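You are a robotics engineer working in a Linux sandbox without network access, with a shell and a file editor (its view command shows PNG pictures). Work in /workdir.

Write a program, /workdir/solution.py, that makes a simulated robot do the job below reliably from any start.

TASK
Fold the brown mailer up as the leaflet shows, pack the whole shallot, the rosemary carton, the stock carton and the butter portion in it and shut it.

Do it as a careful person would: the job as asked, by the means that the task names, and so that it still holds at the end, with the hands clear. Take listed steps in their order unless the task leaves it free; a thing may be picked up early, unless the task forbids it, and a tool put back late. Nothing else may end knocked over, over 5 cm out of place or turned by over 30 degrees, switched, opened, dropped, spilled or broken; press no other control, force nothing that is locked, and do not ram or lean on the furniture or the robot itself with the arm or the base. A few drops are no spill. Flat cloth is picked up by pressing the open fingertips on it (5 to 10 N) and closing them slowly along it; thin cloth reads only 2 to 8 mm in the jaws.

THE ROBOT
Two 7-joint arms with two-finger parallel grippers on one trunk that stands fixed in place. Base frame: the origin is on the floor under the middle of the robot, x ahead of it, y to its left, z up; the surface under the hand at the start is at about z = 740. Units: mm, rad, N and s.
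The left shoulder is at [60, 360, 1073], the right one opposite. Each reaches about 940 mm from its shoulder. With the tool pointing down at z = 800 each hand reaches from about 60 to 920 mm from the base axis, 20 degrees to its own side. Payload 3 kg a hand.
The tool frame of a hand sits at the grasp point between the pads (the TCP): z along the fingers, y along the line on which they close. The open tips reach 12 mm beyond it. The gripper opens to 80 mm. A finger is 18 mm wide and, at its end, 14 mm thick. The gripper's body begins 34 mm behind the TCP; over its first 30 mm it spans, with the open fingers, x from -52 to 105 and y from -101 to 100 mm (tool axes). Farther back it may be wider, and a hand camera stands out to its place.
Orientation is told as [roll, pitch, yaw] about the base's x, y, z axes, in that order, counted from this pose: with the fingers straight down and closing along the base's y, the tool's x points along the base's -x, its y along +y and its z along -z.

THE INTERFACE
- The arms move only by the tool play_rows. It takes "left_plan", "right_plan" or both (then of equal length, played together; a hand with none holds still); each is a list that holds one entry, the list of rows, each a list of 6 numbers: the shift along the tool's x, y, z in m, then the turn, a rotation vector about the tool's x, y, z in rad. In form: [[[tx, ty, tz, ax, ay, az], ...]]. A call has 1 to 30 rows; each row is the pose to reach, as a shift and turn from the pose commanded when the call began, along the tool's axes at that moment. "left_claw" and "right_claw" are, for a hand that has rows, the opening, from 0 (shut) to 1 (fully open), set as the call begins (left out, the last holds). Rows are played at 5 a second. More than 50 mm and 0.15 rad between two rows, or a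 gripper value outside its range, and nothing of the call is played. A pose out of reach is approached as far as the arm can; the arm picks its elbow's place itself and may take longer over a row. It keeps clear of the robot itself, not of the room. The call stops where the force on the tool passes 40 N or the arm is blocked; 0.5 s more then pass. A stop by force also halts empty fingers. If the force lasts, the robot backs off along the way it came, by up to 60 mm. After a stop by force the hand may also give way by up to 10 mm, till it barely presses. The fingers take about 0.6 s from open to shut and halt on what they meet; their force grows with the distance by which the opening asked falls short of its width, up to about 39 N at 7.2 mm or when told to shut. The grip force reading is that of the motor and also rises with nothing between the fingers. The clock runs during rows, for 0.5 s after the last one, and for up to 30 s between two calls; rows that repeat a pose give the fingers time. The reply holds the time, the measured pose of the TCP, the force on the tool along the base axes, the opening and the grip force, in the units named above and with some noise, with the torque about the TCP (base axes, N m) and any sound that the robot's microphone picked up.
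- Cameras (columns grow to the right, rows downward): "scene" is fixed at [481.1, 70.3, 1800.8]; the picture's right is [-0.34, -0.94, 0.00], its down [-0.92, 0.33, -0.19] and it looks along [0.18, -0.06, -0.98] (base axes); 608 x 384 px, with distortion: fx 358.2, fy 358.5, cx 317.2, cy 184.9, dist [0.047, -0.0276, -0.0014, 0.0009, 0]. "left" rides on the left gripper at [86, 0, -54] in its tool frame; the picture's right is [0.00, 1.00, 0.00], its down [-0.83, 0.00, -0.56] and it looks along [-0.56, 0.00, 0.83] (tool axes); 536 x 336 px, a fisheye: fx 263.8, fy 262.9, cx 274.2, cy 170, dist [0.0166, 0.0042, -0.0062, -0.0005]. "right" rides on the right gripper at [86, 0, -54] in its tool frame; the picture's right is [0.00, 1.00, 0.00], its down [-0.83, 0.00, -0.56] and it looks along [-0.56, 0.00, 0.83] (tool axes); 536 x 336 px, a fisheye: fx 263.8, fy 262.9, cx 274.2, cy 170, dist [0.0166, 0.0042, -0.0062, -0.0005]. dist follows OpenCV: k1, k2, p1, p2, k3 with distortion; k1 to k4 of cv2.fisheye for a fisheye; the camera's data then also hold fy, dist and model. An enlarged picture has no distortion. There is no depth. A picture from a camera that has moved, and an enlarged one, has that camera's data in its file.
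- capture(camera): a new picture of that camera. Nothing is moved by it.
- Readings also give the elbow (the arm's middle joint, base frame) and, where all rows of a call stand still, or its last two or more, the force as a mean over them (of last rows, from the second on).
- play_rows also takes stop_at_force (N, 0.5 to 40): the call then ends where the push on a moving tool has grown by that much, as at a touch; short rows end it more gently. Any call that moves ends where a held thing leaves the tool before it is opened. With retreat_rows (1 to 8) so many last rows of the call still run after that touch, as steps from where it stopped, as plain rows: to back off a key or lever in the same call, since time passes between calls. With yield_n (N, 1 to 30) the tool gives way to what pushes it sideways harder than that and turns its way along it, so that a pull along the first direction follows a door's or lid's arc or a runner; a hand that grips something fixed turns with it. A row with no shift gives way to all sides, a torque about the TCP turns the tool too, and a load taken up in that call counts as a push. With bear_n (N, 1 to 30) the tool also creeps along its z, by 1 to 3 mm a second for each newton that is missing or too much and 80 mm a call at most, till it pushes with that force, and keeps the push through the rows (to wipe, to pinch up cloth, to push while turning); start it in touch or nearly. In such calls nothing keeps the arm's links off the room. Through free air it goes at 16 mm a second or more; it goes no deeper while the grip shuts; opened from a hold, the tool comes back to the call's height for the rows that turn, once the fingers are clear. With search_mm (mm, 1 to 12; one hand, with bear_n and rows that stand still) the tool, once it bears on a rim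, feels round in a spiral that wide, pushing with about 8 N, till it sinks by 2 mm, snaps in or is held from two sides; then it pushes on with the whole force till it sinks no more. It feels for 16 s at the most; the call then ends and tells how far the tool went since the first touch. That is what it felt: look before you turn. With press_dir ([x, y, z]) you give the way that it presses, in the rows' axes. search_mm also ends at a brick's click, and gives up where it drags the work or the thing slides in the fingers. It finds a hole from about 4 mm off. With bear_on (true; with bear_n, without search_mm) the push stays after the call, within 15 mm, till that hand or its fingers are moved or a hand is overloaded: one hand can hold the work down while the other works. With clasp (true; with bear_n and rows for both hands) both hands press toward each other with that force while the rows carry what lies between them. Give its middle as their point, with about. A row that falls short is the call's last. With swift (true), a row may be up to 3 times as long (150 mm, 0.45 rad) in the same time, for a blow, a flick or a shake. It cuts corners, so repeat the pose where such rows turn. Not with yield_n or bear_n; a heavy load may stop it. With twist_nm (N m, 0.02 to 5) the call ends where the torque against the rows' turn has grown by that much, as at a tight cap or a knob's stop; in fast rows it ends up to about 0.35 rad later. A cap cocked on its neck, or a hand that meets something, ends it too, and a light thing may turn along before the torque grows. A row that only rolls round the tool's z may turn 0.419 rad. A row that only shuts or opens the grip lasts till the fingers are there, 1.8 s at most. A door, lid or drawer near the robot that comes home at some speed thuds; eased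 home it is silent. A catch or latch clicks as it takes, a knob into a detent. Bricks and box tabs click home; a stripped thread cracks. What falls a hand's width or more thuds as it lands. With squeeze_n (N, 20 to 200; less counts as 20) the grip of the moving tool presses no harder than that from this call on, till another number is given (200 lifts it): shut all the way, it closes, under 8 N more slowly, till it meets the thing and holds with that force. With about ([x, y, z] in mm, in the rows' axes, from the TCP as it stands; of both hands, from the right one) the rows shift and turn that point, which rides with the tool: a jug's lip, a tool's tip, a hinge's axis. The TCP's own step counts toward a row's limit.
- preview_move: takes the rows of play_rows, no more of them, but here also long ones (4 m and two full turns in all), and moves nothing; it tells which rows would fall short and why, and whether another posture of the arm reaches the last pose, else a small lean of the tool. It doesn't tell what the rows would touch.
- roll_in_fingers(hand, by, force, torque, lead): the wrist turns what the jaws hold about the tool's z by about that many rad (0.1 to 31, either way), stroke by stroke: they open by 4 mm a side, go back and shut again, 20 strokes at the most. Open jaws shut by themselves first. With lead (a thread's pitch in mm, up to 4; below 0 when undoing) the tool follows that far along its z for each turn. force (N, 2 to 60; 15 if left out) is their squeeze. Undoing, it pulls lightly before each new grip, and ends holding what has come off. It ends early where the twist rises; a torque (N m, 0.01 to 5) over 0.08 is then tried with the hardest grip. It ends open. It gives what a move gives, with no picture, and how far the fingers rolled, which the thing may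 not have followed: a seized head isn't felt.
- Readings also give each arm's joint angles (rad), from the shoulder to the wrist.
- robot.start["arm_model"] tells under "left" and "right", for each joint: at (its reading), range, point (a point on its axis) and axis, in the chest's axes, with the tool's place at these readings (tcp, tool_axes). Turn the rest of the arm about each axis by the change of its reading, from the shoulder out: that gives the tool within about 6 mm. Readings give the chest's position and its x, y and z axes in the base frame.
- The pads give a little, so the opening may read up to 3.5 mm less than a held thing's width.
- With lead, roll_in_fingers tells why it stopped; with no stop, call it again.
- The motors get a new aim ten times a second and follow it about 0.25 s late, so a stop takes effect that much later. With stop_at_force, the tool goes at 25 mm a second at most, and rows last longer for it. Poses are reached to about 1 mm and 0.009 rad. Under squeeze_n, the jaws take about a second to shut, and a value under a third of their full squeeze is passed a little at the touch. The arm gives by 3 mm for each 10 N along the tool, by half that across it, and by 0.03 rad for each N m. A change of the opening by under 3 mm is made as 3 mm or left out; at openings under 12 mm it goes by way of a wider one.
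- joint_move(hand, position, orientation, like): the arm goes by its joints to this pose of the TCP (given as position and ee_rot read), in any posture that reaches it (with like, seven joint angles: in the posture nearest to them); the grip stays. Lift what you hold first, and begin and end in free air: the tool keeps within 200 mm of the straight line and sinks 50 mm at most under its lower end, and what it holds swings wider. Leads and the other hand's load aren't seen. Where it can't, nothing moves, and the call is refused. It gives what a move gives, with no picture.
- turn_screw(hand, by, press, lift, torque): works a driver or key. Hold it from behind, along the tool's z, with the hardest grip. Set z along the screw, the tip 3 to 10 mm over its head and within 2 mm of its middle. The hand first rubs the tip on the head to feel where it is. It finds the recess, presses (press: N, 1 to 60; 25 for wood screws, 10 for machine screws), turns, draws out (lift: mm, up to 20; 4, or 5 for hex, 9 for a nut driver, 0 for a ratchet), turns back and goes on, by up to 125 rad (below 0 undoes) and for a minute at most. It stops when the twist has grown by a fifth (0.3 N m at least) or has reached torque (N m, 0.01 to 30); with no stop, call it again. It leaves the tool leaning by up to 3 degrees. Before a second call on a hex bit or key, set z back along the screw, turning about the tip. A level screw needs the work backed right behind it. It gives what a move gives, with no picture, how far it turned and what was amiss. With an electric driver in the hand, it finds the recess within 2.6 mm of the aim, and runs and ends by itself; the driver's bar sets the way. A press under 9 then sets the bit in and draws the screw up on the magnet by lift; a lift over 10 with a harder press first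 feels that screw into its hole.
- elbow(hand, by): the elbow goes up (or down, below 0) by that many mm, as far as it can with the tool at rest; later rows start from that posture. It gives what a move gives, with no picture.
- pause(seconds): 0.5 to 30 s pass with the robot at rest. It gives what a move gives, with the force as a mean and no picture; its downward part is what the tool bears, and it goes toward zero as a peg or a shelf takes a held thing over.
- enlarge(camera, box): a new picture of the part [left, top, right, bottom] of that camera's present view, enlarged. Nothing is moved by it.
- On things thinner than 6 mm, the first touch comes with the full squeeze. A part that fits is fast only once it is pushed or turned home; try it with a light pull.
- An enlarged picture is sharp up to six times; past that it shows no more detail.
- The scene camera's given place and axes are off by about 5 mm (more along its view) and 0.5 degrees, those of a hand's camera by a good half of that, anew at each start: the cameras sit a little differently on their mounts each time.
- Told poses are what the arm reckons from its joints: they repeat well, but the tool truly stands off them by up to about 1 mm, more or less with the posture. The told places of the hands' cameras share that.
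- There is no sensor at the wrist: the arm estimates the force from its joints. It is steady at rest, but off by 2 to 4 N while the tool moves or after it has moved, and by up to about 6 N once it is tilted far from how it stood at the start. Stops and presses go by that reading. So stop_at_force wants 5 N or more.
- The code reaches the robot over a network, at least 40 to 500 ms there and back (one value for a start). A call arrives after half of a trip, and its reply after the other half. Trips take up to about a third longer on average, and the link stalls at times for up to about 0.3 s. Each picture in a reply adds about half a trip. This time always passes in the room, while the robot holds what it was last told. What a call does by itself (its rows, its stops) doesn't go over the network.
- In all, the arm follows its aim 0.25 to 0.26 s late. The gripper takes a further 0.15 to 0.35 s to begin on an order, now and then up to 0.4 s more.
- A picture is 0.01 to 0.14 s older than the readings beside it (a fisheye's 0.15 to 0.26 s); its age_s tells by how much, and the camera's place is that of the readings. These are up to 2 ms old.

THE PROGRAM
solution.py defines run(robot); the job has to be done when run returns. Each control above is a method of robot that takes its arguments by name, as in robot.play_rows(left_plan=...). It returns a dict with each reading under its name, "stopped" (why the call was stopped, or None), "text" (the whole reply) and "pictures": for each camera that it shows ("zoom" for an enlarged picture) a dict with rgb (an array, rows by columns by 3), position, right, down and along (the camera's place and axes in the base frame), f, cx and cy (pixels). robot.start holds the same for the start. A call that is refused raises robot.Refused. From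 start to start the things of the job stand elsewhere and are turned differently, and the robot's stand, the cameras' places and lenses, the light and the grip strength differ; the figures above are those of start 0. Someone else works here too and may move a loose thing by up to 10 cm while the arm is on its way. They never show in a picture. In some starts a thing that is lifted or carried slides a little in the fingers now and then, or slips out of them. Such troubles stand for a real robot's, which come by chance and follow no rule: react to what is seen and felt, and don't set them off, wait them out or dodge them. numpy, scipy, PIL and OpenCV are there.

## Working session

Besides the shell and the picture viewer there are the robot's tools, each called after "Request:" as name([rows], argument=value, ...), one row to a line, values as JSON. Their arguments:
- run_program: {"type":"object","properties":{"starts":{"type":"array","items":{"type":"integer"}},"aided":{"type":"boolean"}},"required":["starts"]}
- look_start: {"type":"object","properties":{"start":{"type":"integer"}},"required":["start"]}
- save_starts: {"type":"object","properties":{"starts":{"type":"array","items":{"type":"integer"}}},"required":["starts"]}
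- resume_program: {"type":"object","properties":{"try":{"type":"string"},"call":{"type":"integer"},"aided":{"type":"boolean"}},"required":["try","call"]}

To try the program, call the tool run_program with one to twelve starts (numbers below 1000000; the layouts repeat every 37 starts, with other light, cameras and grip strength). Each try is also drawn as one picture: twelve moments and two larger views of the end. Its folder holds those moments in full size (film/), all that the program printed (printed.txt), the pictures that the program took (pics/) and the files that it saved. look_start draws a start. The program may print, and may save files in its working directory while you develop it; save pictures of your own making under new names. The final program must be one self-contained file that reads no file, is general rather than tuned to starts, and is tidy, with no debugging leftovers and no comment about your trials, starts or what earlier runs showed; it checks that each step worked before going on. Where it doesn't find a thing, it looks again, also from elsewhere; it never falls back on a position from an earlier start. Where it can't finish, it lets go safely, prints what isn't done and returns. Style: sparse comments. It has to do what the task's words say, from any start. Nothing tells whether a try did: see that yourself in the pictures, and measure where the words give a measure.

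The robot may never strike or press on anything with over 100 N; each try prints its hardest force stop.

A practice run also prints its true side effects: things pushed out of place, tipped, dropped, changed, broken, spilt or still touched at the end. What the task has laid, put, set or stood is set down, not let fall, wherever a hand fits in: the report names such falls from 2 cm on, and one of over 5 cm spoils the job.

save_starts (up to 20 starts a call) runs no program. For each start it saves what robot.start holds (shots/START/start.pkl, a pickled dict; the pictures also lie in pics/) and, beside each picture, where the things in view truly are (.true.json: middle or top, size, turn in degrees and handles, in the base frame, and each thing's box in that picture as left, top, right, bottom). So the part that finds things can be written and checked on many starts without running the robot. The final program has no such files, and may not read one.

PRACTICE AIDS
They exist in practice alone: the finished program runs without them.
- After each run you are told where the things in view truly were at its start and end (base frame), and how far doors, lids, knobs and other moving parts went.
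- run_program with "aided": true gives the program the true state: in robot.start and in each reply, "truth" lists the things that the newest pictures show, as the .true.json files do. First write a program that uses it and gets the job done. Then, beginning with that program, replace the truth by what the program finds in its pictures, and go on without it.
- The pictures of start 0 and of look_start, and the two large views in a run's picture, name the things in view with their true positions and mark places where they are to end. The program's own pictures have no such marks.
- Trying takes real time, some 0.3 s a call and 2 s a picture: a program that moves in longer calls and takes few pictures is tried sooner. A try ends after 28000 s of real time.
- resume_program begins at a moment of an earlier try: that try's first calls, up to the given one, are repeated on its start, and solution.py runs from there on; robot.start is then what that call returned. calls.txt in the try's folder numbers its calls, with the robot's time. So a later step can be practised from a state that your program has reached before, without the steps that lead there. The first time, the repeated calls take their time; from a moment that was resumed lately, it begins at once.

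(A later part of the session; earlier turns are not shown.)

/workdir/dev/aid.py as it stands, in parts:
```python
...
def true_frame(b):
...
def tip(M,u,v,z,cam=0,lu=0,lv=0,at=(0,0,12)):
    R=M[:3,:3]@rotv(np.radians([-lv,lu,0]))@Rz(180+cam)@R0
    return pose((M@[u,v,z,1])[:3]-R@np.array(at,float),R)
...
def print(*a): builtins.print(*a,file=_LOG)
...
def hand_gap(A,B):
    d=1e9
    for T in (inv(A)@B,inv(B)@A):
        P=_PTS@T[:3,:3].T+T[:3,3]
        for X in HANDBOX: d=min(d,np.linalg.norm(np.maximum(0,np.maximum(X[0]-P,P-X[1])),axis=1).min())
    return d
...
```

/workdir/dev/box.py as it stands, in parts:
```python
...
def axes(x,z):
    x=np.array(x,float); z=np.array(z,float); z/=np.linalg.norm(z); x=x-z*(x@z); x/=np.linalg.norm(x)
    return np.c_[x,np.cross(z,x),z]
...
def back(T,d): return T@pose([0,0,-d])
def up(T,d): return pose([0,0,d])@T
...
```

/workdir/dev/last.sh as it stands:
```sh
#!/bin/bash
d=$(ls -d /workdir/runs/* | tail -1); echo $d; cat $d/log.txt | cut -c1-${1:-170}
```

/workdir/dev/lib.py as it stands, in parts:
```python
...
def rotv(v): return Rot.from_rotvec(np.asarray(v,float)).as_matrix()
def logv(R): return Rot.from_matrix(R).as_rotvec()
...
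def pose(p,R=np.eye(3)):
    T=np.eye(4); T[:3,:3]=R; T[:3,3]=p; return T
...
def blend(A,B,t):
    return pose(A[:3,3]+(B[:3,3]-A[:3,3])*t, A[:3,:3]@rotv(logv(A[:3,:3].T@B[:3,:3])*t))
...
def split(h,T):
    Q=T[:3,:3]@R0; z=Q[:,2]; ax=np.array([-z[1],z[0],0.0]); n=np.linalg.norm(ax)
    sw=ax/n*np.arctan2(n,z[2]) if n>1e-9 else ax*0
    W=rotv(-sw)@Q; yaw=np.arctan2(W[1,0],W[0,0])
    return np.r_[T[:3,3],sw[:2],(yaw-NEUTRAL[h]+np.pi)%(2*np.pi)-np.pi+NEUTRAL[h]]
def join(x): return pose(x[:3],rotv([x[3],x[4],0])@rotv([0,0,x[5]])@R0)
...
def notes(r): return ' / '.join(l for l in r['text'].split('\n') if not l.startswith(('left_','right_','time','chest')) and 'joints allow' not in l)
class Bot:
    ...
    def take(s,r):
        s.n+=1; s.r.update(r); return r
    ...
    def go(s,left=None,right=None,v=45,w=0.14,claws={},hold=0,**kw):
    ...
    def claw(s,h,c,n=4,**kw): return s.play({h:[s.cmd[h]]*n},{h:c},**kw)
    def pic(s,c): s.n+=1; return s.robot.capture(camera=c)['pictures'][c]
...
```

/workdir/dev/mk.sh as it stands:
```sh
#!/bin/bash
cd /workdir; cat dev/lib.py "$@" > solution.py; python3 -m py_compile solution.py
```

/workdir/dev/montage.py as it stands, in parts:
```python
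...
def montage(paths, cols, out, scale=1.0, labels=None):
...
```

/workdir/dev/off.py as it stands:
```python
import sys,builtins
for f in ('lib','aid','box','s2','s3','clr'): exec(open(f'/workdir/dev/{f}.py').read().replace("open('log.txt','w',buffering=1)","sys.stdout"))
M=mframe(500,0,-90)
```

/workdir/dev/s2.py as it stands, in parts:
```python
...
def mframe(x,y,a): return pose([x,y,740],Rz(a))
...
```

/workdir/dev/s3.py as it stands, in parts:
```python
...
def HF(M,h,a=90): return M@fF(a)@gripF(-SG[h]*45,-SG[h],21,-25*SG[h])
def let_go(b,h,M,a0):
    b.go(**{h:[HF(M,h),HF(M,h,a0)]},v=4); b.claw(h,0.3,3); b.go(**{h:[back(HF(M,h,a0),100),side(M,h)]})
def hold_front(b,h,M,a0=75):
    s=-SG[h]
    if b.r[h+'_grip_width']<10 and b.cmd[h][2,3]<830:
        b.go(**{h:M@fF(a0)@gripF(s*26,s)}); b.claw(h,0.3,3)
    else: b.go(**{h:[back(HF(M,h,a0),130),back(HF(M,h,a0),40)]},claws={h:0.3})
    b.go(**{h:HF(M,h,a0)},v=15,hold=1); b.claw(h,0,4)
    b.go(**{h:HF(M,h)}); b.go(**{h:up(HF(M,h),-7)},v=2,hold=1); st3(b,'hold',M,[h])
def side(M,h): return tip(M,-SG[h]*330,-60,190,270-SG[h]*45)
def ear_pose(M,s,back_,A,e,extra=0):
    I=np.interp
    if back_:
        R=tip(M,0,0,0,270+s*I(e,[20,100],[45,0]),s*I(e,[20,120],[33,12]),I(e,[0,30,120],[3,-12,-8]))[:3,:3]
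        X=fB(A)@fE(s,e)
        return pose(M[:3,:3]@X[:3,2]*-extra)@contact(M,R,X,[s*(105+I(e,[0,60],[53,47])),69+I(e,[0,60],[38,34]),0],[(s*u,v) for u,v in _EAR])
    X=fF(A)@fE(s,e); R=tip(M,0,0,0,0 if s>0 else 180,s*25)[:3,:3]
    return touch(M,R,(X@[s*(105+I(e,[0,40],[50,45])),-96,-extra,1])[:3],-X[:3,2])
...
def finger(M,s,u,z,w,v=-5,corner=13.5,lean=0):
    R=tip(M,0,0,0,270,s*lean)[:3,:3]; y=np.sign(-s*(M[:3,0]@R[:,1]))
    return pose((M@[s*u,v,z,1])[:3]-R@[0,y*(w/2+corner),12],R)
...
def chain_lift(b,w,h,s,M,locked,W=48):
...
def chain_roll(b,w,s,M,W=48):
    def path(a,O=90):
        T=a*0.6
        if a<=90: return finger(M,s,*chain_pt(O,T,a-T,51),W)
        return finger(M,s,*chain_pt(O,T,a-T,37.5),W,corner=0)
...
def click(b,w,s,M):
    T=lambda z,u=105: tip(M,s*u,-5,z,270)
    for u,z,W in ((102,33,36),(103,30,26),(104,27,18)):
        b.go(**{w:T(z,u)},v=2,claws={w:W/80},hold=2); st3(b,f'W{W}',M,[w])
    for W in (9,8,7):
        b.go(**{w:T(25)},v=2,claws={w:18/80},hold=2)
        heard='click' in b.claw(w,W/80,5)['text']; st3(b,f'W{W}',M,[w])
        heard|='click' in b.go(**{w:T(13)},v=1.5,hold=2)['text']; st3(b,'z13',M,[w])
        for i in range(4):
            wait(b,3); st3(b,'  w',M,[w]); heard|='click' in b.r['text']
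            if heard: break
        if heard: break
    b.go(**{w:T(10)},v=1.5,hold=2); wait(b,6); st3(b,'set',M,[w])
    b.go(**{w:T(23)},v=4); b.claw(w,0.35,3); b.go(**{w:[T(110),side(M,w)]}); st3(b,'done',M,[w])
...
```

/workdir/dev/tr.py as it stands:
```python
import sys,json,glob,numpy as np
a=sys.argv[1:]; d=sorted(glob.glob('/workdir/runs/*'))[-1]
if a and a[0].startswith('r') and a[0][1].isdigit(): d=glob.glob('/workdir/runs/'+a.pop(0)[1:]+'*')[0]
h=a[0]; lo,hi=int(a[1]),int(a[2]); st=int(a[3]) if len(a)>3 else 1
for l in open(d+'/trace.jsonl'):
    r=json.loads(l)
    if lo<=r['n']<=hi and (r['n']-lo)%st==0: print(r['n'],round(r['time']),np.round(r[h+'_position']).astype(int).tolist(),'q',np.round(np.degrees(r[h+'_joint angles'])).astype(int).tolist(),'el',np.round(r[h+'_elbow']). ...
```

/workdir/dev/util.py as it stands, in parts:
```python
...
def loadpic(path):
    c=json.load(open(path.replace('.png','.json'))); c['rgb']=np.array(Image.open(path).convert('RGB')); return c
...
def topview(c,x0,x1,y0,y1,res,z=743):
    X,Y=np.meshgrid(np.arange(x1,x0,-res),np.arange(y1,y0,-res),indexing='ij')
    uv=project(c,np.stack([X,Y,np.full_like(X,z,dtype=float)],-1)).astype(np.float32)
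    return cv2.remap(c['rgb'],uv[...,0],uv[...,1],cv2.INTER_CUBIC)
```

```bash
cd /workdir; cat > dev/kin.py <<'E'
class Arm:
    def __init__(s,start,h):
        m=start['arm_model'][h]; s.q0=np.array(m['at']); s.lim=np.array(m['range']); s.p=np.array(m['point'],float); s.a=np.array(m['axis'],float); s.sg=1 if h=='left' else -1
        s.C=pose(start['chest position'],np.array(start['chest axes']).T); s.T0=pose(m['tcp'],np.array(m['tool_axes']).T)
        u,_,v=np.linalg.svd(s.T0[:3,:3]); s.T0[:3,:3]=u@v; s.a/=np.linalg.norm(s.a,axis=1)[:,None]
    def fk(s,q):
        X=s.C; P=[]; A=[]
        for p,a,d in zip(s.p,s.a,q-s.q0):
            P.append(X[:3,:3]@p+X[:3,3]); A.append(X[:3,:3]@a); R=rotv(a*d); X=X@pose(p-R@p,R)
        return X@s.T0,np.array(P),np.array(A)
    def swivel(s,q): return -s.sg*np.degrees(np.arcsin(s.fk(np.array(q))[2][3,2]))
    def ik(s,T,q,out=None,n=50):
        q=np.array(q,float)
        for i in range(n):
            X,P,A=s.fk(q); e=np.r_[(T[:3,3]-X[:3,3])/300,logv(T[:3,:3]@X[:3,:3].T)]; J=np.r_[np.cross(A,X[:3,3]-P).T/300,A.T]
            if out is not None: e=np.r_[e,-s.sg*np.sin(np.radians(out))-A[3,2]]; J=np.r_[J,[np.r_[np.cross(A[:3],A[3])[:,2],0,0,0,0]]]
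            if np.abs(e).max()<1e-3: break
            d=J.T@np.linalg.solve(J@J.T+1e-4*np.eye(len(e)),e); q=np.clip(q+d/max(1,np.abs(d).max()/0.3),s.lim[:,0],s.lim[:,1])
        return q,np.abs(e).max()
    def posture(s,h,T,out=0):
        x=split(h,T); q=np.radians([0,15,0,110,0,55,0]); a=split(h,s.fk(q)[0])
        for t in (.25,.5,.75,1): q,e=s.ik(join(a+(x-a)*t),q,out*t)
        return q,e
def swing(b,h,T,out=0):
    q,e=Arm(b.robot.start if 'arm_model' in b.robot.start else ARM,h).posture(h,T,out)
    t0=b.r['time']
    r=b.take(b.robot.joint_move(hand=h,position=[float(x) for x in T[:3,3]],orientation=[float(x) for x in Rot.from_matrix(T[:3,:3]@R0).as_euler('xyz')],like=[float(x) for x in q]))
    b.cmd[h]=T; print('swing',h,round(r['time']-t0,1),np.round(np.degrees(q)).astype(int).tolist(),np.round(np.degrees(r[h+'_joint angles'])).astype(int).tolist(),notes(r)[:100])
E
python3 - <<'E' >> dev/kin.py
import pickle
s=pickle.load(open('/workdir/shots/5/start.pkl','rb'))
print('ARM='+repr({k:s[k] for k in ('arm_model','chest position','chest axes')}))
E
sed -i "s/'s3','clr')/'s3','clr','kin')/" dev/off.py
cat > /tmp/t.py <<'E'
exec(open('/workdir/dev/off.py').read())
D=lambda q:np.round(np.degrees(q)).astype(int).tolist()
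for h,s in (('left',-1),('right',1)):
    A=Arm(ARM,h)
    print(h,'sw',A.swivel(np.radians([160,-59,-112,123,107,-32,-178] if h=='left' else [-108,43,108,154,-52,56,-3])))
    for n,T in (('hold',HF(M,h)),('hold72',up(HF(M,h,72),42)),('side',side(M,h)),('earF',ear_pose(M,s,False,90,90)),('earB',tip(M,s*158,103,37,270+s*40,s*40,-12)),('earB2',tip(M,s*86,40,50,270+s*30,s*28,-20)),('roll',finger(M,s,60,70,48)),('edge',finger(M,s,236,14,48,lean=8))):
        print(n,*[(o,D(A.posture(h,T,o)[0])) for o in (-15,0,25)])
E
python3 /tmp/t.py
```

```text
left sw 52.629211850515674
hold (-15, [77, 27, -35, 137, 90, 32, -127]) (0, [42, 22, 0, 138, 81, 18, -125]) (25, [-20, 38, 43, 143, -47, 1, -28])
hold72 (-15, [94, 22, -45, 141, 119, 18, -154]) (0, [48, 16, 0, 137, 130, 6, -175]) (25, [-25, 33, 51, 138, -127, 7, 48])
side (-15, [143, 22, -136, 157, 23, 41, -57]) (0, [5, -16, 0, 158, 0, 38, -40]) (25, [-120, 29, 120, 156, -36, 46, -14])
earF (-15, [63, 28, -33, 136, 86, 35, -135]) (0, [30, 24, 0, 137, 76, 22, -132]) (25, [-27, 37, 45, 145, -11, 2, -69])
earB (-15, [40, 35, -26, 123, 98, 47, -105]) (0, [15, 32, 0, 122, 90, 34, -106]) (25, [-23, 41, 40, 124, 69, 14, -100])
earB2 (-15, [63, 31, -30, 129, 116, 25, -101]) (0, [33, 28, 0, 126, 117, 14, -112]) (25, [-20, 44, 38, 118, -139, -2, 113])
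roll (-15, [71, 25, -37, 134, 32, 29, 9]) (0, [31, 20, 0, 135, 0, 25, 31]) (25, [-24, 33, 51, 132, -47, 35, 64])
edge (-15, [50, 29, -32, 140, 65, 25, -41]) (0, [14, 24, 0, 144, 38, 13, -22]) (25, [-47, 38, 44, 141, -58, 20, 47])
right sw 40.44239101396381
hold (-15, [77, 27, -35, 137, 90, 32, -127]) (0, [42, 22, 0, 138, 81, 18, -125]) (25, [-20, 38, 43, 143, -48, 1, -27])
hold72 (-15, [94, 22, -45, 141, 119, 18, -154]) (0, [48, 16, 0, 137, 130, 6, -175]) (25, [-25, 33, 51, 138, -127, 7, 48])
side (-15, [143, 22, -136, 157, 23, 41, -57]) (0, [4, -16, 0, 158, 0, 38, -40]) (25, [-120, 29, 120, 156, -36, 46, -14])
earF (-15, [63, 28, -33, 136, 86, 35, -135]) (0, [30, 24, 0, 137, 76, 22, -132]) (25, [-27, 37, 45, 145, -11, 2, -69])
earB (-15, [40, 35, -26, 123, 98, 47, -105]) (0, [15, 32, 0, 122, 90, 34, -106]) (25, [-23, 41, 40, 124, 69, 14, -100])
earB2 (-15, [63, 31, -30, 129, 116, 25, -101]) (0, [33, 28, 0, 126, 117, 14, -112]) (25, [-20, 44, 38, 118, -140, -2, 113])
roll (-15, [71, 25, -37, 134, 32, 29, 9]) (0, [31, 20, 0, 136, 0, 25, 31]) (25, [-24, 33, 51, 132, -47, 35, 64])
edge (-15, [49, 29, -32, 140, 65, 25, -41]) (0, [14, 24, 0, 144, 38, 13, -23]) (25, [-47, 38, 44, 141, -58, 20, 47])
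```

```bash
cd /workdir; python3 - <<'E'
import re
s=open('dev/kin.py').read()
s=s.replace("x=split(h,T); q=np.radians([0,15,0,110,0,55,0]); a=split(h,s.fk(q)[0])\n        for t in (.25,.5,.75,1): q,e=s.ik(join(a+(x-a)*t),q,out*t)",
"x=split(h,T); q=np.radians([0,15,0,110,0,55,0]); X=s.fk(q)[0]; a=split(h,X)\n        for t in (.3,.6,1): q,e=s.ik(X,q,out*t)\n        for t in (.2,.4,.6,.8,1): q,e=s.ik(join(a+(x-a)*t),q,out)")
open('dev/kin.py','w').write(s)
E
cat > /tmp/t.py <<'E'
exec(open('/workdir/dev/off.py').read())
D=lambda q:np.round(np.degrees(q)).astype(int).tolist()
h,s='left',-1;A=Arm(ARM,h)
for cx in (500,570):
    M=mframe(cx,0,-90); print(cx)
    for n,T in (('hold',HF(M,h)),('hold72',up(HF(M,h,72),42)),('side',side(M,h)),('earF',ear_pose(M,s,False,90,90)),('earB',tip(M,s*158,103,37,270+s*40,s*40,-12)),('earB2',tip(M,s*86,40,50,270+s*30,s*28,-20)),('roll',finger(M,s,60,70,48)),('edge',finger(M,s,236,14,48,lean=8))):
        o=[]
        for w in (0,45,60):
            q,e=A.posture(h,T,w); o.append(str(D(q)).replace(' ','')+('!' if e>.01 else '')+(' el'+str(np.round(A.fk(q)[1][3]).astype(int).tolist()).replace(' ','') if w==60 else ''))
        print(n,*o)
E
python3 /tmp/t.py; python3 - <<'E'
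import sys; sys.path.insert(0,'/workdir/dev')
from util import *; from montage import *
ims=[topview(loadpic(f'/workdir/shots/{i}/pics/000_scene.png'),150,1150,-750,750,5,741) for i in range(12)]
for im in ims:
    for x in (300,500,700,900): cv2.line(im,(0,(1150-x)//5),(im.shape[1],(1150-x)//5),(255,255,0),1)
montage(ims,4,'/workdir/view/a.png',1.0,[str(i) for i in range(12)])
E
```

```text
500
hold [42,22,0,138,81,18,-125] [-39,56,58,138,-83,20,-5] [-47,71,66,137,-92,35,-4] el[325,538,1142]
hold72 [48,16,0,137,130,6,-175] [-43,51,66,143,-118,24,25] [-51,66,72,145,-118,37,16] el[309,542,1179]
side [5,-16,0,158,0,38,-40] [-106,48,107,154,-55,59,-1] [-100,63,103,152,-65,72,6] el[89,643,1234]
earF [30,24,0,137,76,22,-132] [-48,58,57,137,-75,21,-23] [-58,73,65,136,-87,37,-20] el[290,585,1129]
earB [15,32,0,122,90,34,-106] [-49,63,52,127,-44,5,-14] [-60,81,61,123,-78,21,7] el[283,599,1084]
earB2 [33,28,0,126,117,14,-112] [-42,59,56,127,-117,16,74] [-52,74,64,130,-117,29,62] el[311,562,1127]
roll [31,20,0,135,0,25,31] [-39,50,67,130,-67,50,74] [-44,64,74,129,-78,62,78] el[326,508,1191]
edge [14,24,0,144,38,13,-22] [-65,55,60,139,-79,38,58] [-73,70,67,138,-88,53,60] el[223,632,1150]
570
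hold [36,27,0,129,67,22,-117] [-36,57,57,129,-67,22,-21] [-44,72,66,128,-82,36,-16] el[336,522,1139]
hold72 [43,21,0,131,108,7,-157] [-40,53,62,134,-108,21,12] [-48,67,70,135,-110,34,5] el[320,533,1168]
side [4,-5,0,145,0,39,-41] [-91,45,96,141,-55,60,-2] [-89,61,96,140,-66,72,4] el[148,629,1236]
earF [25,30,0,127,63,25,-123] [-43,59,56,127,-60,23,-37] [-52,74,64,125,-77,37,-29] el[312,561,1128]
earB [13,39,0,110,80,36,-97] [-41,63,52,116,-19,10,-34] [-52,80,61,111,-61,22,-6] el[314,565,1088]
earB2 [29,34,0,117,100,14,-97] [-38,62,53,117,-100,14,56] [-47,75,63,118,-106,27,50] el[329,540,1117]
roll [27,27,0,123,0,30,27] [-33,53,62,118,-63,53,66] [-39,66,72,117,-75,64,70] el[341,487,1179]
edge [10,30,0,132,26,19,-14] [-57,57,57,127,-70,40,50] [-65,71,66,126,-82,54,54] el[260,608,1144]
```

View /workdir/view/a.png

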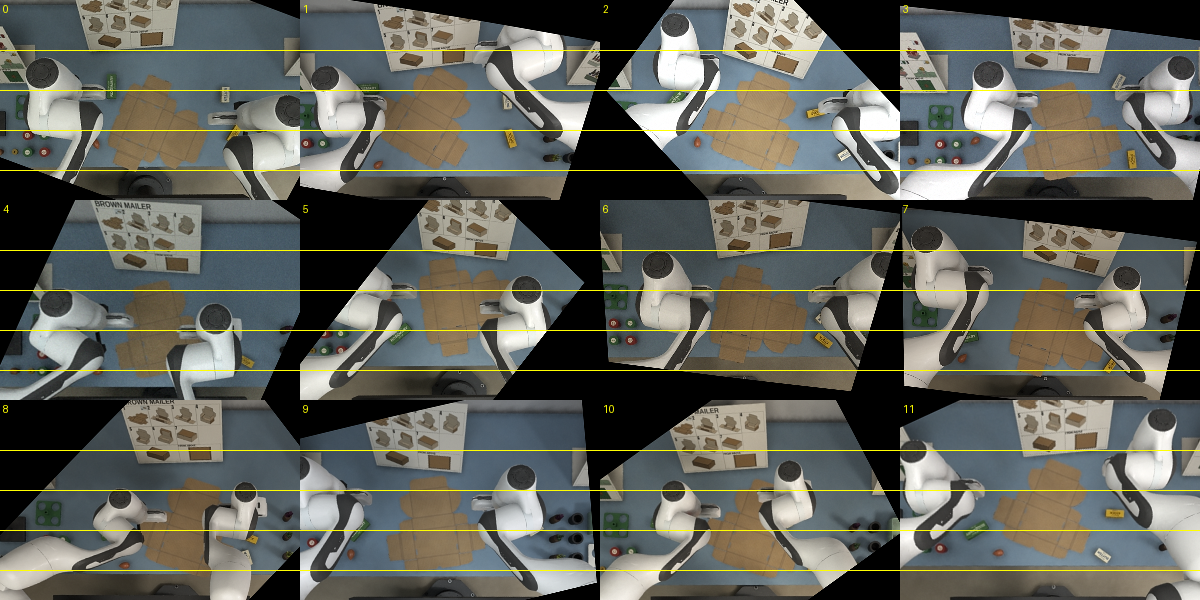

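```bash
cd /workdir
sed -i 's/for W in (9,8,7):/for W in (6.5,5.5,7.5):/' dev/s3.py
python3 - <<'E'
s=open('/workdir/dev/s3.py').read()
s=s.replace("""R=tip(M,0,0,0,270+s*I(e,[20,100],[45,0]),s*I(e,[20,120],[33,12]),I(e,[0,30,120],[3,-12,-8]))[:3,:3]""",
"""R=tip(M,0,0,0,270+s*I(e,[0,50],[45,28]),s*I(e,[30,110],[40,27]),I(e,[0,50],[-10,-20]))[:3,:3]""").replace("I(e,[0,60],[53,47])","I(e,[0,60],[57,47])")
open('/workdir/dev/s3.py','w').write(s)
E
cat > dev/m.py <<'E'
def main(b):
    M=true_frame(b); b.cmd['left']=up(HF(M,'left'),-7); h='left'
    b.go(**{h:[HF(M,h),HF(M,h,90)]},v=4); b.claw(h,0.3,3); b.go(**{h:[back(HF(M,h,90),100)]})
    swing(b,'left',up(side(M,h),60),60)
    M=true_frame(b); swing(b,'right',back(HF(M,'right'),130),60); hold_front(b,'right',M,90)
    chain_lift(b,'left','right',-1,M,True); print('CALL',b.n); chain_roll(b,'left',-1,M); click(b,'left',-1,M); print('CALL',b.n)
    let_go(b,'right',M,90); print('CALL',b.n); b.pic('scene'); b.pic('left')
E
dev/mk.sh dev/aid.py dev/box.py dev/clr.py dev/kin.py dev/s2.py dev/s3.py dev/m.py
```

```text
(no output)
```

Request:
resume_program(try="055_start5", call=163, aided=true)

```text
start 5: the program ran to its end; ended at 596 s after 47 calls; force stops 1, the hardest at 40 N; side effects: kit box front is still touched; kit box left side is still touched; kit box left inner is still touched; kit box left roll is still touched; picture: runs/058_start5/film.png
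truly, at the start (base frame, mm): brown mailer middle [613.0, 9.0, 742.0], turned -172.0 degrees; whole shallot middle [640.0, 304.0, 755.0], turned -166.0 degrees; brown mailer inside top [614.0, 5.0, 743.0], turned -172.0 degrees; rosemary carton middle [480.0, 249.0, 751.0], turned -50.0 degrees; stock carton middle [588.0, -419.0, 751.0], turned 68.0 degrees; butter portion middle [448.0, -336.0, 751.0], turned 58.0 degrees; brown mailer right lid wing middle [523.0, -208.0, 742.0], turned to 0.0 degrees (shut 90.0, open 0.0); brown mailer front wall middle [599.0, 108.0, 742.0], turned to -0.0 degrees (shut 90.0, open 0.0); brown mailer lid middle [642.0, -189.0, 742.0], turned to -0.0 degrees (shut 90.0, open 0.0); brown mailer tuck flap middle [655.0, -283.0, 742.0], turned to 0.0 degrees (shut 90.0, open 0.0); brown mailer left front ear middle [734.0, 126.0, 742.0], turned to -0.0 degrees (shut 90.0, open 0.0); brown mailer right back ear middle [493.0, -109.0, 742.0], turned to -0.0 degrees (shut 90.0, open 0.0); brown mailer right front ear middle [465.0, 88.0, 742.0], turned to -0.0 degrees (shut 90.0, open 0.0); brown mailer back wall middle [628.0, -91.0, 742.0], turned to 0.0 degrees (shut 90.0, open 0.0); brown mailer left outer wall middle [752.0, 29.0, 742.0], turned to 0.0 degrees (shut 90.0, open 0.0); brown mailer right outer wall middle [475.0, -11.0, 742.0], turned to 0.0 degrees (shut 90.0, open 0.0)
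truly, at the end (base frame, mm): brown mailer middle [501.0, 0.0, 741.0], turned -90.0 degrees; whole shallot middle [690.0, 369.0, 755.0], turned 180.0 degrees; brown mailer inside top [505.0, 0.0, 743.0], turned -90.0 degrees; rosemary carton middle [541.0, 389.0, 751.0], turned 0.0 degrees; stock carton middle [588.0, -419.0, 751.0], turned 68.0 degrees; butter portion middle [439.0, -410.0, 751.0], turned 0.0 degrees; brown mailer left inner wall middle [500.0, 94.0, 775.0], turned to 77.7 degrees (shut 90.0, open 0.0); brown mailer left outer wall middle [500.0, 109.0, 773.0], turned to 89.0 degrees (shut 90.0, open 0.0); brown mailer left wall top middle [500.0, 106.0, 805.0], turned to 87.4 degrees (shut 90.0, open 0.0); brown mailer left front ear middle [462.0, 105.0, 772.0], turned to 89.6 degrees (shut 90.0, open 0.0); brown mailer front wall middle [431.0, 0.0, 773.0], turned to 89.6 degrees (shut 90.0, open 0.0); brown mailer right inner wall middle [501.0, -102.0, 774.0], turned to 92.1 degrees (shut 90.0, open 0.0); brown mailer right wall top middle [501.0, -106.0, 805.0], turned to 87.2 degrees (shut 90.0, open 0.0); brown mailer right outer wall middle [501.0, -109.0, 773.0], turned to 89.6 degrees (shut 90.0, open 0.0); brown mailer back wall middle [571.0, 0.0, 773.0], turned to 87.8 degrees (shut 90.0, open 0.0); brown mailer right back ear middle [540.0, -105.0, 773.0], turned to 89.6 degrees (shut 90.0, open 0.0)
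truly, parts that move: brown mailer right lid wing turns from 90 (shut) to 0 (open) degrees: 0 at the start, 0 to 44.9 on the way, 44.9 at the end; brown mailer front wall turns from 90 (shut) to 0 (open) degrees: -0 at the start, -0 to 90 on the way, 89.6 at the end; brown mailer lid turns from 90 (shut) to 0 (open) degrees: -0 at the start, -0.6 to -0 on the way, -0.5 at the end; brown mailer tuck flap turns from 90 (shut) to 0 (open) degrees: 0 at the start, 0 to 0 on the way, -0 at the end; brown mailer left front ear turns from 90 (shut) to 0 (open) degrees: -0 at the start, -0 to 89.6 on the way, 89.6 at the end; brown mailer right back ear turns from 90 (shut) to 0 (open) degrees: -0 at the start, -0 to 89.6 on the way, 89.6 at the end; brown mailer right front ear turns from 90 (shut) to 0 (open) degrees: -0 at the start, -0 to 89.6 on the way, 89.6 at the end; brown mailer back wall turns from 90 (shut) to 0 (open) degrees: 0 at the start, 0 to 87.8 on the way, 87.8 at the end
```

```bash
cd /workdir; dev/last.sh 170; python3 dev/tr.py left 5 50 4; python3 dev/tr.py right 5 14 2
```

```text
/workdir/runs/058_start5
swing left 8.8 [-100, 69, 112, 149, -61, 83, 6] [-100, 68, 112, 149, -60, 82, 6] 
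swing right 2.9 [-68, 60, 86, 149, -68, 39, -20] [-68, 58, 86, 149, -66, 37, -21] 
10 hold r(46 -69 56) F(1 -0 18) w2.9 F=90 B=88 LFe=79 RFe=90 LBe=82 RBe=90 RO=90 RT=88 RI=92 RW=45  c(-0 0 1) y0 t0 
14 edge l(-276 -5 20) F(-1 1 -0) w47.2 r(47 -69 79) F(1 -0 -0) w2.9 F=90 B=88 LFe=79 RFe=90 LO=1 RO=90 RT=88 RI=92 RW=45  c(1 -1 23) y0 t1 
15 down l(-266 -4 37) F(-6 2 0) w46.4 r(48 -69 57) F(6 0 3) w2.9 F=90 B=88 LFe=79 RFe=90 LBe=82 LO=7 RO=90 LT=11 RT=88 LI=11 RI=92  c(3 0 3) y0 t1 
16 press l(-266 -4 38) F(-7 2 0) w46.2 r(48 -69 56) F(6 0 18) w2.9 F=90 B=88 LFe=79 RFe=90 LBe=82 LO=6 RO=90 LT=12 RT=88 LI=12 RI=92  c(2 0 1) y0 t0 
17 a50 l(-215 -5 94) F(-2 3 -2) w47.5 F=89 LFe=80 RFe=90 LBe=82 LO=21 RO=90 LT=48 RT=88 LI=15 RI=92  c(2 0 1) y0 t0 
18 a90 l(-146 -5 120) F(-0 0 0) w47.5 F=90 LFe=88 RFe=90 LBe=87 LO=60 RO=90 LT=51 RT=87 LI=12 RI=92  c(1 0 1) y0 t0 
19 a116 l(-100 -5 107) F(-0 2 0) w47.9 F=90 LFe=89 RFe=90 LBe=89 LO=84 RO=90 LT=55 RT=87 LI=12 RI=92  c(1 0 1) y0 t0 
CALL 19
21 r84 l(-90 -5 89) F(1 1 2) w47.9 F=90 LFe=90 RFe=90 LBe=89 LO=88 RO=90 LT=71 RT=87 LI=12 RI=92  c(1 1 1) y0 t0 
22 r90 0 l(-89 -5 83) F(-0 3 2) w47.9 F=90 LFe=89 RFe=90 LBe=89 LO=87 RO=90 LT=76 RT=87 LI=12 RI=92  c(1 1 1) y0 t0 
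23 r95 0 l(-89 -5 80) F(0 2 2) w47.9 F=90 LFe=90 RFe=90 LBe=89 LO=87 RO=90 LT=80 RT=87 LI=12 RI=92  c(1 1 1) y0 t0 
24 r100 0 l(-89 -5 75) F(1 1 3) w47.9 F=90 LFe=90 RFe=90 LBe=89 LO=87 RO=90 LT=85 RT=87 LI=12 RI=92  c(1 1 1) y0 t0 
25 r105 0 l(-90 -6 73) F(2 1 2) w47.9 F=90 LFe=89 RFe=90 LBe=89 LO=87 RO=90 LT=89 RT=87 LI=12 RI=92  c(1 1 1) y0 t0 
26 r110 0 l(-90 -5 69) F(2 -1 2) w47.9 F=90 LFe=89 RFe=90 LBe=89 LO=87 RO=90 LT=94 RT=87 LI=12 RI=92  c(1 1 1) y0 t0 
27 r115 0 l(-91 -5 66) F(4 -2 3) w48.1 F=90 LFe=89 RFe=90 LBe=89 LO=87 RO=90 LT=95 RT=87 LI=15 RI=92  c(1 1 1) y0 t0 
28 r120 0 l(-92 -5 63) F(3 -2 4) w48.1 F=90 LFe=89 RFe=90 LBe=89 LO=87 RO=90 LT=94 RT=87 LI=20 RI=92  c(-0 1 1) y0 t0 
29 r125 0 l(-93 -5 59) F(4 0 3) w48.4 F=90 LFe=90 RFe=90 LBe=89 LO=87 RO=90 LT=93 RT=87 LI=27 RI=92  c(-0 1 1) y0 t0 
30 r130 0 l(-95 -5 57) F(4 -0 2) w48.6 F=90 LFe=90 RFe=90 LBe=89 LO=88 RO=90 LT=93 RT=87 LI=31 RI=92  c(-0 1 1) y0 t0 
31 r135 0 l(-97 -5 54) F(6 1 2) w48.8 F=90 LFe=90 RFe=90 LBe=89 LO=88 RO=90 LT=92 RT=87 LI=37 RI=92  c(-0 1 1) y0 t0 
32 W36 l(-102 -5 46) F(2 0 4) w36.1 F=90 LFe=90 RFe=90 LBe=90 LO=89 RO=90 LT=98 RT=87 LI=51 RI=92  c(-0 0 1) y0 t0 
33 W26 l(-103 -5 43) F(4 -0 3) w26.7 F=90 LFe=90 RFe=90 LBe=90 LO=89 RO=90 LT=98 RT=87 LI=61 RI=92  c(-0 0 1) y0 t0 
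34 W18 l(-102 -5 41) F(5 -2 7) w21.1 F=90 LFe=90 RFe=90 LBe=90 LO=89 RO=90 LT=98 RT=87 LI=63 RI=92  c(-1 0 1) y0 t0 
36 W6.5 l(-102 -5 41) F(6 -1 11) w20.6 F=90 LFe=90 RFe=90 LBe=90 LO=89 RO=90 LT=96 RT=87 LI=65 RI=92  c(-1 0 1) y0 t0 
SHORT left 15 0.02 
37 z13 l(-102 -5 40) F(1 -5 35) w20.8 F=90 LFe=90 RFe=90 LBe=90 LO=89 RO=90 LT=96 RT=87 LI=66 RI=92  c(-1 0 1) y0 t0 
38   w l(-102 -5 39) F(1 -5 35) w20.8 F=90 LFe=90 RFe=90 LBe=90 LO=89 RO=90 LT=95 RT=87 LI=68 RI=92  c(-1 0 1) y0 t0 
39   w l(-102 -5 39) F(1 -4 34) w20.7 F=90 LFe=90 RFe=90 LBe=90 LO=89 RO=90 LT=94 RT=87 LI=69 RI=92  c(-1 0 1) y0 t0 
40   w l(-102 -5 39) F(1 -4 34) w20.6 F=90 B=88 LFe=90 RFe=90 LBe=90 LO=89 RO=90 LT=93 RT=87 LI=70 RI=92  c(-1 0 1) y0 t0 
41   w l(-102 -5 38) F(1 -4 33) w20.4 F=90 B=88 LFe=90 RFe=90 LBe=90 LO=89 RO=90 LT=92 RT=87 LI=71 RI=92  c(-1 0 1) y0 t0 
43 W5.5 l(-102 -5 32) F(13 -1 21) w21.8 F=90 B=88 LFe=90 RFe=90 LBe=90 LO=89 RO=90 LT=89 RT=87 LI=76 RI=92  c(-2 0 1) y0 t0 
ABORT 44 stops so far: 1, the hardest at 40 N / stopped in row 6 (left hand): the force on the tool passed its limit at 40 N (the readings are from after the stop); the c
5 509 [440, 328, 1002] q [-100, 68, 112, 149, -60, 82, 6] el [85, 651, 1219] F [-1, -3, -1] 
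9 516 [440, 328, 1002] q [-100, 68, 112, 149, -60, 82, 6] el [85, 651, 1219] F [1, -2, -2] 
17 534 [495, 213, 834] q [-65, 61, 78, 138, -78, 62, 68] el [256, 583, 1209] F [3, 2, -2] 
21 544 [495, 88, 829] q [-43, 64, 75, 128, -77, 63, 79] el [329, 501, 1194] F [1, -1, 2] 
25 550 [494, 87, 813] q [-42, 64, 73, 128, -78, 61, 79] el [333, 498, 1188] F [1, -2, 2] 
29 557 [495, 91, 799] q [-42, 65, 71, 128, -80, 61, 80] el [335, 500, 1180] F [0, -4, 3] 
33 564 [495, 100, 783] q [-42, 66, 69, 128, -82, 59, 79] el [335, 502, 1175] F [0, -4, 3] 
37 573 [495, 99, 780] q [-42, 67, 69, 128, -83, 58, 79] el [336, 505, 1170] F [-5, -1, 35] 
41 588 [495, 100, 778] q [-42, 67, 69, 128, -83, 58, 79] el [336, 505, 1169] F [-4, -1, 33] 
5 509 [431, -102, 913] q [-68, 58, 86, 149, -66, 37, -21] el [239, -582, 1233] F [1, 2, -1] 
7 513 [431, -48, 796] q [-43, 61, 61, 138, -86, 25, -5] el [327, -506, 1191] F [1, 2, -1] 
9 516 [431, -48, 796] q [-43, 61, 61, 138, -86, 25, -5] el [327, -506, 1192] F [1, 2, -1] 
11 520 [431, -48, 819] q [-45, 60, 65, 140, -82, 27, -7] el [318, -514, 1202] F [1, 1, -2] 
```

```bash
cd /workdir
cat > dev/s4.py <<'E'
def LID(B=88,l=0): return fB(B)@fL(l)
def flap_grip(M,s,t,l=0,r=36,depth=17,tilt=0,press=0,B=88):
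    R=axes([0,1,0],[-s*c_(tilt),-s_(tilt),0])
    return M@LID(B,l)@pose([0,-press,0])@fT(t)@pose(np.array([s*(92-depth),266.6+r,1.6])-12*R[:,2],R)
def wing_grip(M,s,e,depth=20,d=85,tilt=0,B=88,l=0):
    R=axes([0,1,0],[-s*c_(tilt),-s_(tilt),0])
    return M@LID(B,l)@fW(s,e)@pose(np.array([s*(150.3-depth),132.2+d,1.6])-12*R[:,2],R)
def wing_cage(M,s,u,W,l=0,d=85,press=0,B=88):
    R=axes([0,1,0],[-s,0,0])
    return M@LID(B,l)@pose(np.array([s*u,132.2+d-press,W/2])-12*R[:,2],R)
E
sed -i "s/'clr','kin')/'clr','kin','s4')/" dev/off.py
cat > /tmp/t.py <<'E'
exec(open('/workdir/dev/off.py').read())
D=lambda q:str(np.round(np.degrees(q)).astype(int).tolist()).replace(' ','')
h,s='left',-1;A=Arm(ARM,h)
seqs={'flap':[(flap_grip(M,s,t),dict(tuck=t),3) for t in (0,25,50,75,100)],'wing':[(wing_grip(M,s,e),dict(tuck=58,LW=e),3) for e in (0,20,40,55,70)],
 'cage':[(wing_cage(M,s,88,40,l),dict(tuck=58,LW=105,lid=l),40) for l in (0,20,40,53)]}
for n,S in seqs.items():
    print(n,[{k:v for k,v in clr(T,w,M,dict(F=90,B=88,LO=90,LT=90,LI=90,LFe=90,LBe=90,**a),10).items() if not k.startswith('tip')} for T,a,w in S])
    for o in (0,30,60):
        q,e=A.posture(h,S[0][0],o); out=[D(q)+('!' if e>.01 else '')]
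        for (T0,*_),(T1,*_) in zip(S,S[1:]):
            for t in (.33,.66,1): q,e=A.ik(blend(T0,T1,t),q)
            out.append(D(q[4:])+('!' if e>.01 else ''))
        print('  ',o,*out,round(A.swivel(q)),np.round(A.fk(q)[1][[3,5]]).tolist())
E
python3 /tmp/t.py
```

```text
flap [{'bbox-LW': 3, 'fing-tuck': 5}, {'bbox-LW': 1, 'fing-tuck': 5}, {'bbox-LW': 0, 'fing-tuck': 5}, {'bbox-LW': 3, 'fing-tuck': 5}, {'body-LW': -2, 'bbox-LW': 4, 'fing-tuck': 5}]
   0 [8,23,0,125,97,86,-209]! [164,109,-209]! [164,-33,-190]! [164,-33,-209]! [53,-33,-120]! -5 [[-226.0, 271.0, 942.0], [139.0, 361.0, 830.0]]
   30 [-42,37,55,125,79,61,-209]! [-67,25,-209]! [-75,20,-209]! [-81,13,-209]! [-11,22,-16]! 72 [[241.0, 623.0, 1001.0], [454.0, 297.0, 949.0]]
   60 [-58,64,75,127,54,38,-209]! [-67,25,-209]! [-75,20,-209]! [-81,13,-209]! [-11,22,-16]! 72 [[241.0, 623.0, 1001.0], [454.0, 297.0, 949.0]]
wing [{'fing-LW': 4}, {'fing-LW': 4}, {'fing-LW': 4}, {'fing-LW': 4}, {'fing-LW': 4}]
   0 [1,34,0,122,92,89,-209]! [164,81,-209]! [164,53,-209]! [164,39,-209]! [164,25,-209]! -53 [[-194.0, 180.0, 975.0], [161.0, 75.0, 844.0]]
   30 [-40,46,44,123,73,65,-209]! [-74,8,-209]! [-50,-33,-209]! [-27,-33,-209]! [-4,-33,-209]! 29 [[327.0, 400.0, 1256.0], [171.0, 250.0, 929.0]]
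   60 [-61,71,66,126,43,42,-209]! [-74,8,-209]! [-50,-33,-209]! [-27,-33,-209]! [-4,-33,-209]! 29 [[327.0, 400.0, 1256.0], [171.0, 250.0, 929.0]]
cage [{}, {}, {}, {'body-table': 9, 'fing-LO': 4, 'fing-LI': 8}]
   0 [7,33,0,125,97,87,-209]! [164,38,-209]! [164,14,-209]! [124,-22,-141]! 29 [[-241.0, 316.0, 953.0], [66.0, 519.0, 814.0]]
   30 [-37,44,46,125,79,62,-209]! [-69,27,-209]! [-78,28,-209]! [-85,45,-209]! 11 [[-187.0, 530.0, 944.0], [129.0, 396.0, 753.0]]
   60 [-57,70,67,128,51,38,-209]! [-69,27,-209]! [-78,28,-209]! [-85,45,-209]! 11 [[-187.0, 530.0, 944.0], [129.0, 396.0, 753.0]]
```

```bash
cd /workdir; cat > dev/s4.py <<'E'
def LID(B=88,l=0): return fB(B)@fL(l)
def flap_grip(M,s,t,l=0,u=74,r=36,lean=70,press=0,B=88):
    R=axes([0,-1,0],[-s*s_(lean),-c_(lean),0])
    return M@LID(B,l)@pose([0,-press,0])@fT(t)@pose(np.array([s*u,266.6+r,1.6])-12*R[:,2],R)
def wing_grip(M,s,e,r=33,d=92,lean=30,B=88,l=0):
    R=axes([s,-1,0],[-s*s_(lean),-c_(lean),0])
    return M@LID(B,l)@fW(s,e)@pose(np.array([s*(97+r),132.2+d,1.6])-12*R[:,2],R)
def wing_cage(M,s,u,W,l=0,d=85,press=0,B=88):
    R=axes([0,-1,0],[-s,0,0])
    return M@LID(B,l)@pose(np.array([s*u,132.2+d-press,W/2])-12*R[:,2],R)
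E
cat > /tmp/t.py <<'E'
exec(open('/workdir/dev/off.py').read())
D=lambda q:str(np.round(np.degrees(q)).astype(int).tolist()).replace(' ','')
h,s='left',-1;A=Arm(ARM,h)
seqs={}
for lean,u in ((55,60),(70,70),(90,80)): seqs[f'flap{lean}']=[(flap_grip(M,s,t,lean=lean,u=u),dict(tuck=t,LW=55),3) for t in (0,25,50,75,100)]
for lean in (20,30): seqs[f'wing{lean}']=[(wing_grip(M,s,e,lean=lean),dict(LW=e),3) for e in (0,25,50,75,100,110)]
seqs['cage']=[(wing_cage(M,s,88,40,l),dict(tuck=58,LW=105,lid=l),40) for l in (0,20,40,53)]
for n,S in seqs.items():
    print(n,[{k:v for k,v in clr(T,w,M,dict(F=90,B=88,LO=90,LT=90,LI=90,LFe=90,LBe=90,**a),12).items() if not k.startswith('tip') and k not in ('fing-tuck' if n[0]=='f' else 'fing-LW',)} for T,a,w in S])
    for o in (0,30,60):
        q,e=A.posture(h,S[0][0],o); out=[D(q)+('!' if e>.01 else '')]
        for (T0,*_),(T1,*_) in zip(S,S[1:]):
            for t in (.33,.66,1): q,e=A.ik(blend(T0,T1,t),q)
            out.append(D(q[4:])+('!' if e>.01 else ''))
        print('  ',o,*out,round(A.swivel(q)),np.round(A.fk(q)[1][[3,5]]).tolist())
print([[round(hand_gap(wing_grip(M,-1,a),wing_grip(M,1,e))) for e in (0,50,75,100)] for a in (0,40,55,70)])
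E
python3 /tmp/t.py
```

```text
flap55 [{}, {}, {}, {}, {'body-LW': -2}]
   0 [18,12,0,124,74,55,-123] [95,42,-158] [123,42,-202] [155,80,-209] [164,96,-209]! -52 [[66.0, 65.0, 1213.0], [347.0, 204.0, 976.0]]
   30 [-47,32,72,127,45,33,-109] [54,4,-141] [37,-29,-168] [-1,-33,-174]! [-43,-33,-172]! 61 [[290.0, 575.0, 986.0], [352.0, 198.0, 895.0]]
   60 [-57,61,81,130,-14,24,-69] [-25,0,-79] [-33,-28,-91] [-10,-33,-161]! [-43,-33,-172]! 61 [[290.0, 575.0, 986.0], [352.0, 198.0, 895.0]]
flap70 [{}, {}, {}, {'body-LW': 2}, {'body-LW': -1, 'fing-LW': 4}]
   0 [13,16,0,125,86,67,-135] [97,61,-166] [110,62,-199] [141,100,-209]! [164,117,-209]! -61 [[113.0, 50.0, 1160.0], [392.0, 252.0, 970.0]]
   30 [-47,33,66,126,65,43,-129] [78,33,-165] [94,27,-207] [121,74,-209]! [164,117,-209]! -61 [[113.0, 50.0, 1160.0], [392.0, 252.0, 970.0]]
   60 [-59,61,81,131,24,24,-104] [16,7,-125] [4,-6,-145] [-13,-12,-166] [-25,-8,-190]! 67 [[236.0, 623.0, 994.0], [391.0, 268.0, 932.0]]
flap90 [{}, {}, {'body-LW': 2}, {'body-LW': -1, 'fing-LW': 2}, {'body-LW': -1, 'fing-LW': -1}]
   0 [7,23,0,125,96,86,-146] [97,86,-172] [97,86,-199] [104,96,-209]! [164,140,-209]! -73 [[175.0, 55.0, 1087.0], [460.0, 299.0, 972.0]]
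   30 [-43,37,55,125,79,62,-145] [79,61,-172] [79,60,-198] [45,31,-209] [7,22,-209] 75 [[249.0, 624.0, 1036.0], [458.0, 299.0, 966.0]]
   60 [-59,64,75,127,54,38,-135] [49,34,-158] [42,30,-180] [33,26,-201] [7,22,-209] 75 [[249.0, 624.0, 1036.0], [458.0, 299.0, 966.0]]
wing20 [{'bbox-tuck': 7}, {'bbox-tuck': 7}, {'bbox-tuck': 6}, {'bbox-tuck': 4}, {'body-tuck': 12, 'bbox-tuck': -1}, {'body-lid': 3, 'body-tuck': -1, 'bbox-tuck': -1}]
   0 [21,15,0,127,33,38,-95] [35,25,-71] [25,14,-35] [0,12,15] [-12,20,54] [-13,25,65] -10 [[155.0, 240.0, 1361.0], [419.0, 123.0, 1095.0]]
   30 [-45,34,65,128,-18,34,-60] [-13,21,-37] [-13,13,-7] [-28,15,36] [-37,25,71] [-38,30,82] 4 [[196.0, 302.0, 1364.0], [440.0, 138.0, 1103.0]]
   60 [-56,62,79,124,-56,50,-36] [-61,38,-5] [-65,30,29] [-66,30,60] [-62,38,86] [-60,43,96] 22 [[245.0, 380.0, 1341.0], [458.0, 145.0, 1110.0]]
wing30 [{}, {}, {}, {}, {'bbox-tuck': 11}, {'body-lid': 5, 'body-tuck': 2, 'bbox-tuck': 8}]
   0 [18,15,0,127,48,40,-110] [60,22,-94] [64,4,-70] [36,-2,-12] [40,13,20] [40,22,32] -40 [[54.0, 113.0, 1286.0], [369.0, 70.0, 1056.0]]
   30 [-47,34,65,130,-1,28,-76] [8,10,-58] [17,-3,-32] [14,-3,6] [23,10,32] [26,18,42] -33 [[73.0, 136.0, 1310.0], [373.0, 84.0, 1061.0]]
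   60 [-59,63,77,127,-50,41,-44] [-57,21,-10] [-64,4,32] [-74,9,75] [-68,27,97] [-64,34,104] 9 [[208.0, 323.0, 1361.0], [436.0, 135.0, 1102.0]]
cage [{'fing-lid': 12}, {'fing-lid': 12}, {'fing-lid': 12}, {'body-table': 9, 'fing-lid': 12, 'fing-LFe': 12, 'fing-LO': 4, 'fing-LI': 8}]
   0 [7,33,0,124,96,87,-155] [97,88,-179] [97,88,-202] [103,98,-209]! -11 [[297.0, 274.0, 1280.0], [471.0, 307.0, 929.0]]
   30 [-37,45,45,125,78,62,-154] [79,61,-178] [78,60,-202] [60,40,-209] 53 [[291.0, 574.0, 1159.0], [461.0, 307.0, 926.0]]
   60 [-57,70,67,128,51,38,-142] [46,33,-163] [40,29,-182] [36,27,-194] 64 [[261.0, 618.0, 1074.0], [441.0, 307.0, 914.0]]
[[226, 171, 129, 100], [189, 97, 71, 44], [163, 72, 44, 18], [137, 57, 18, 0]]
```

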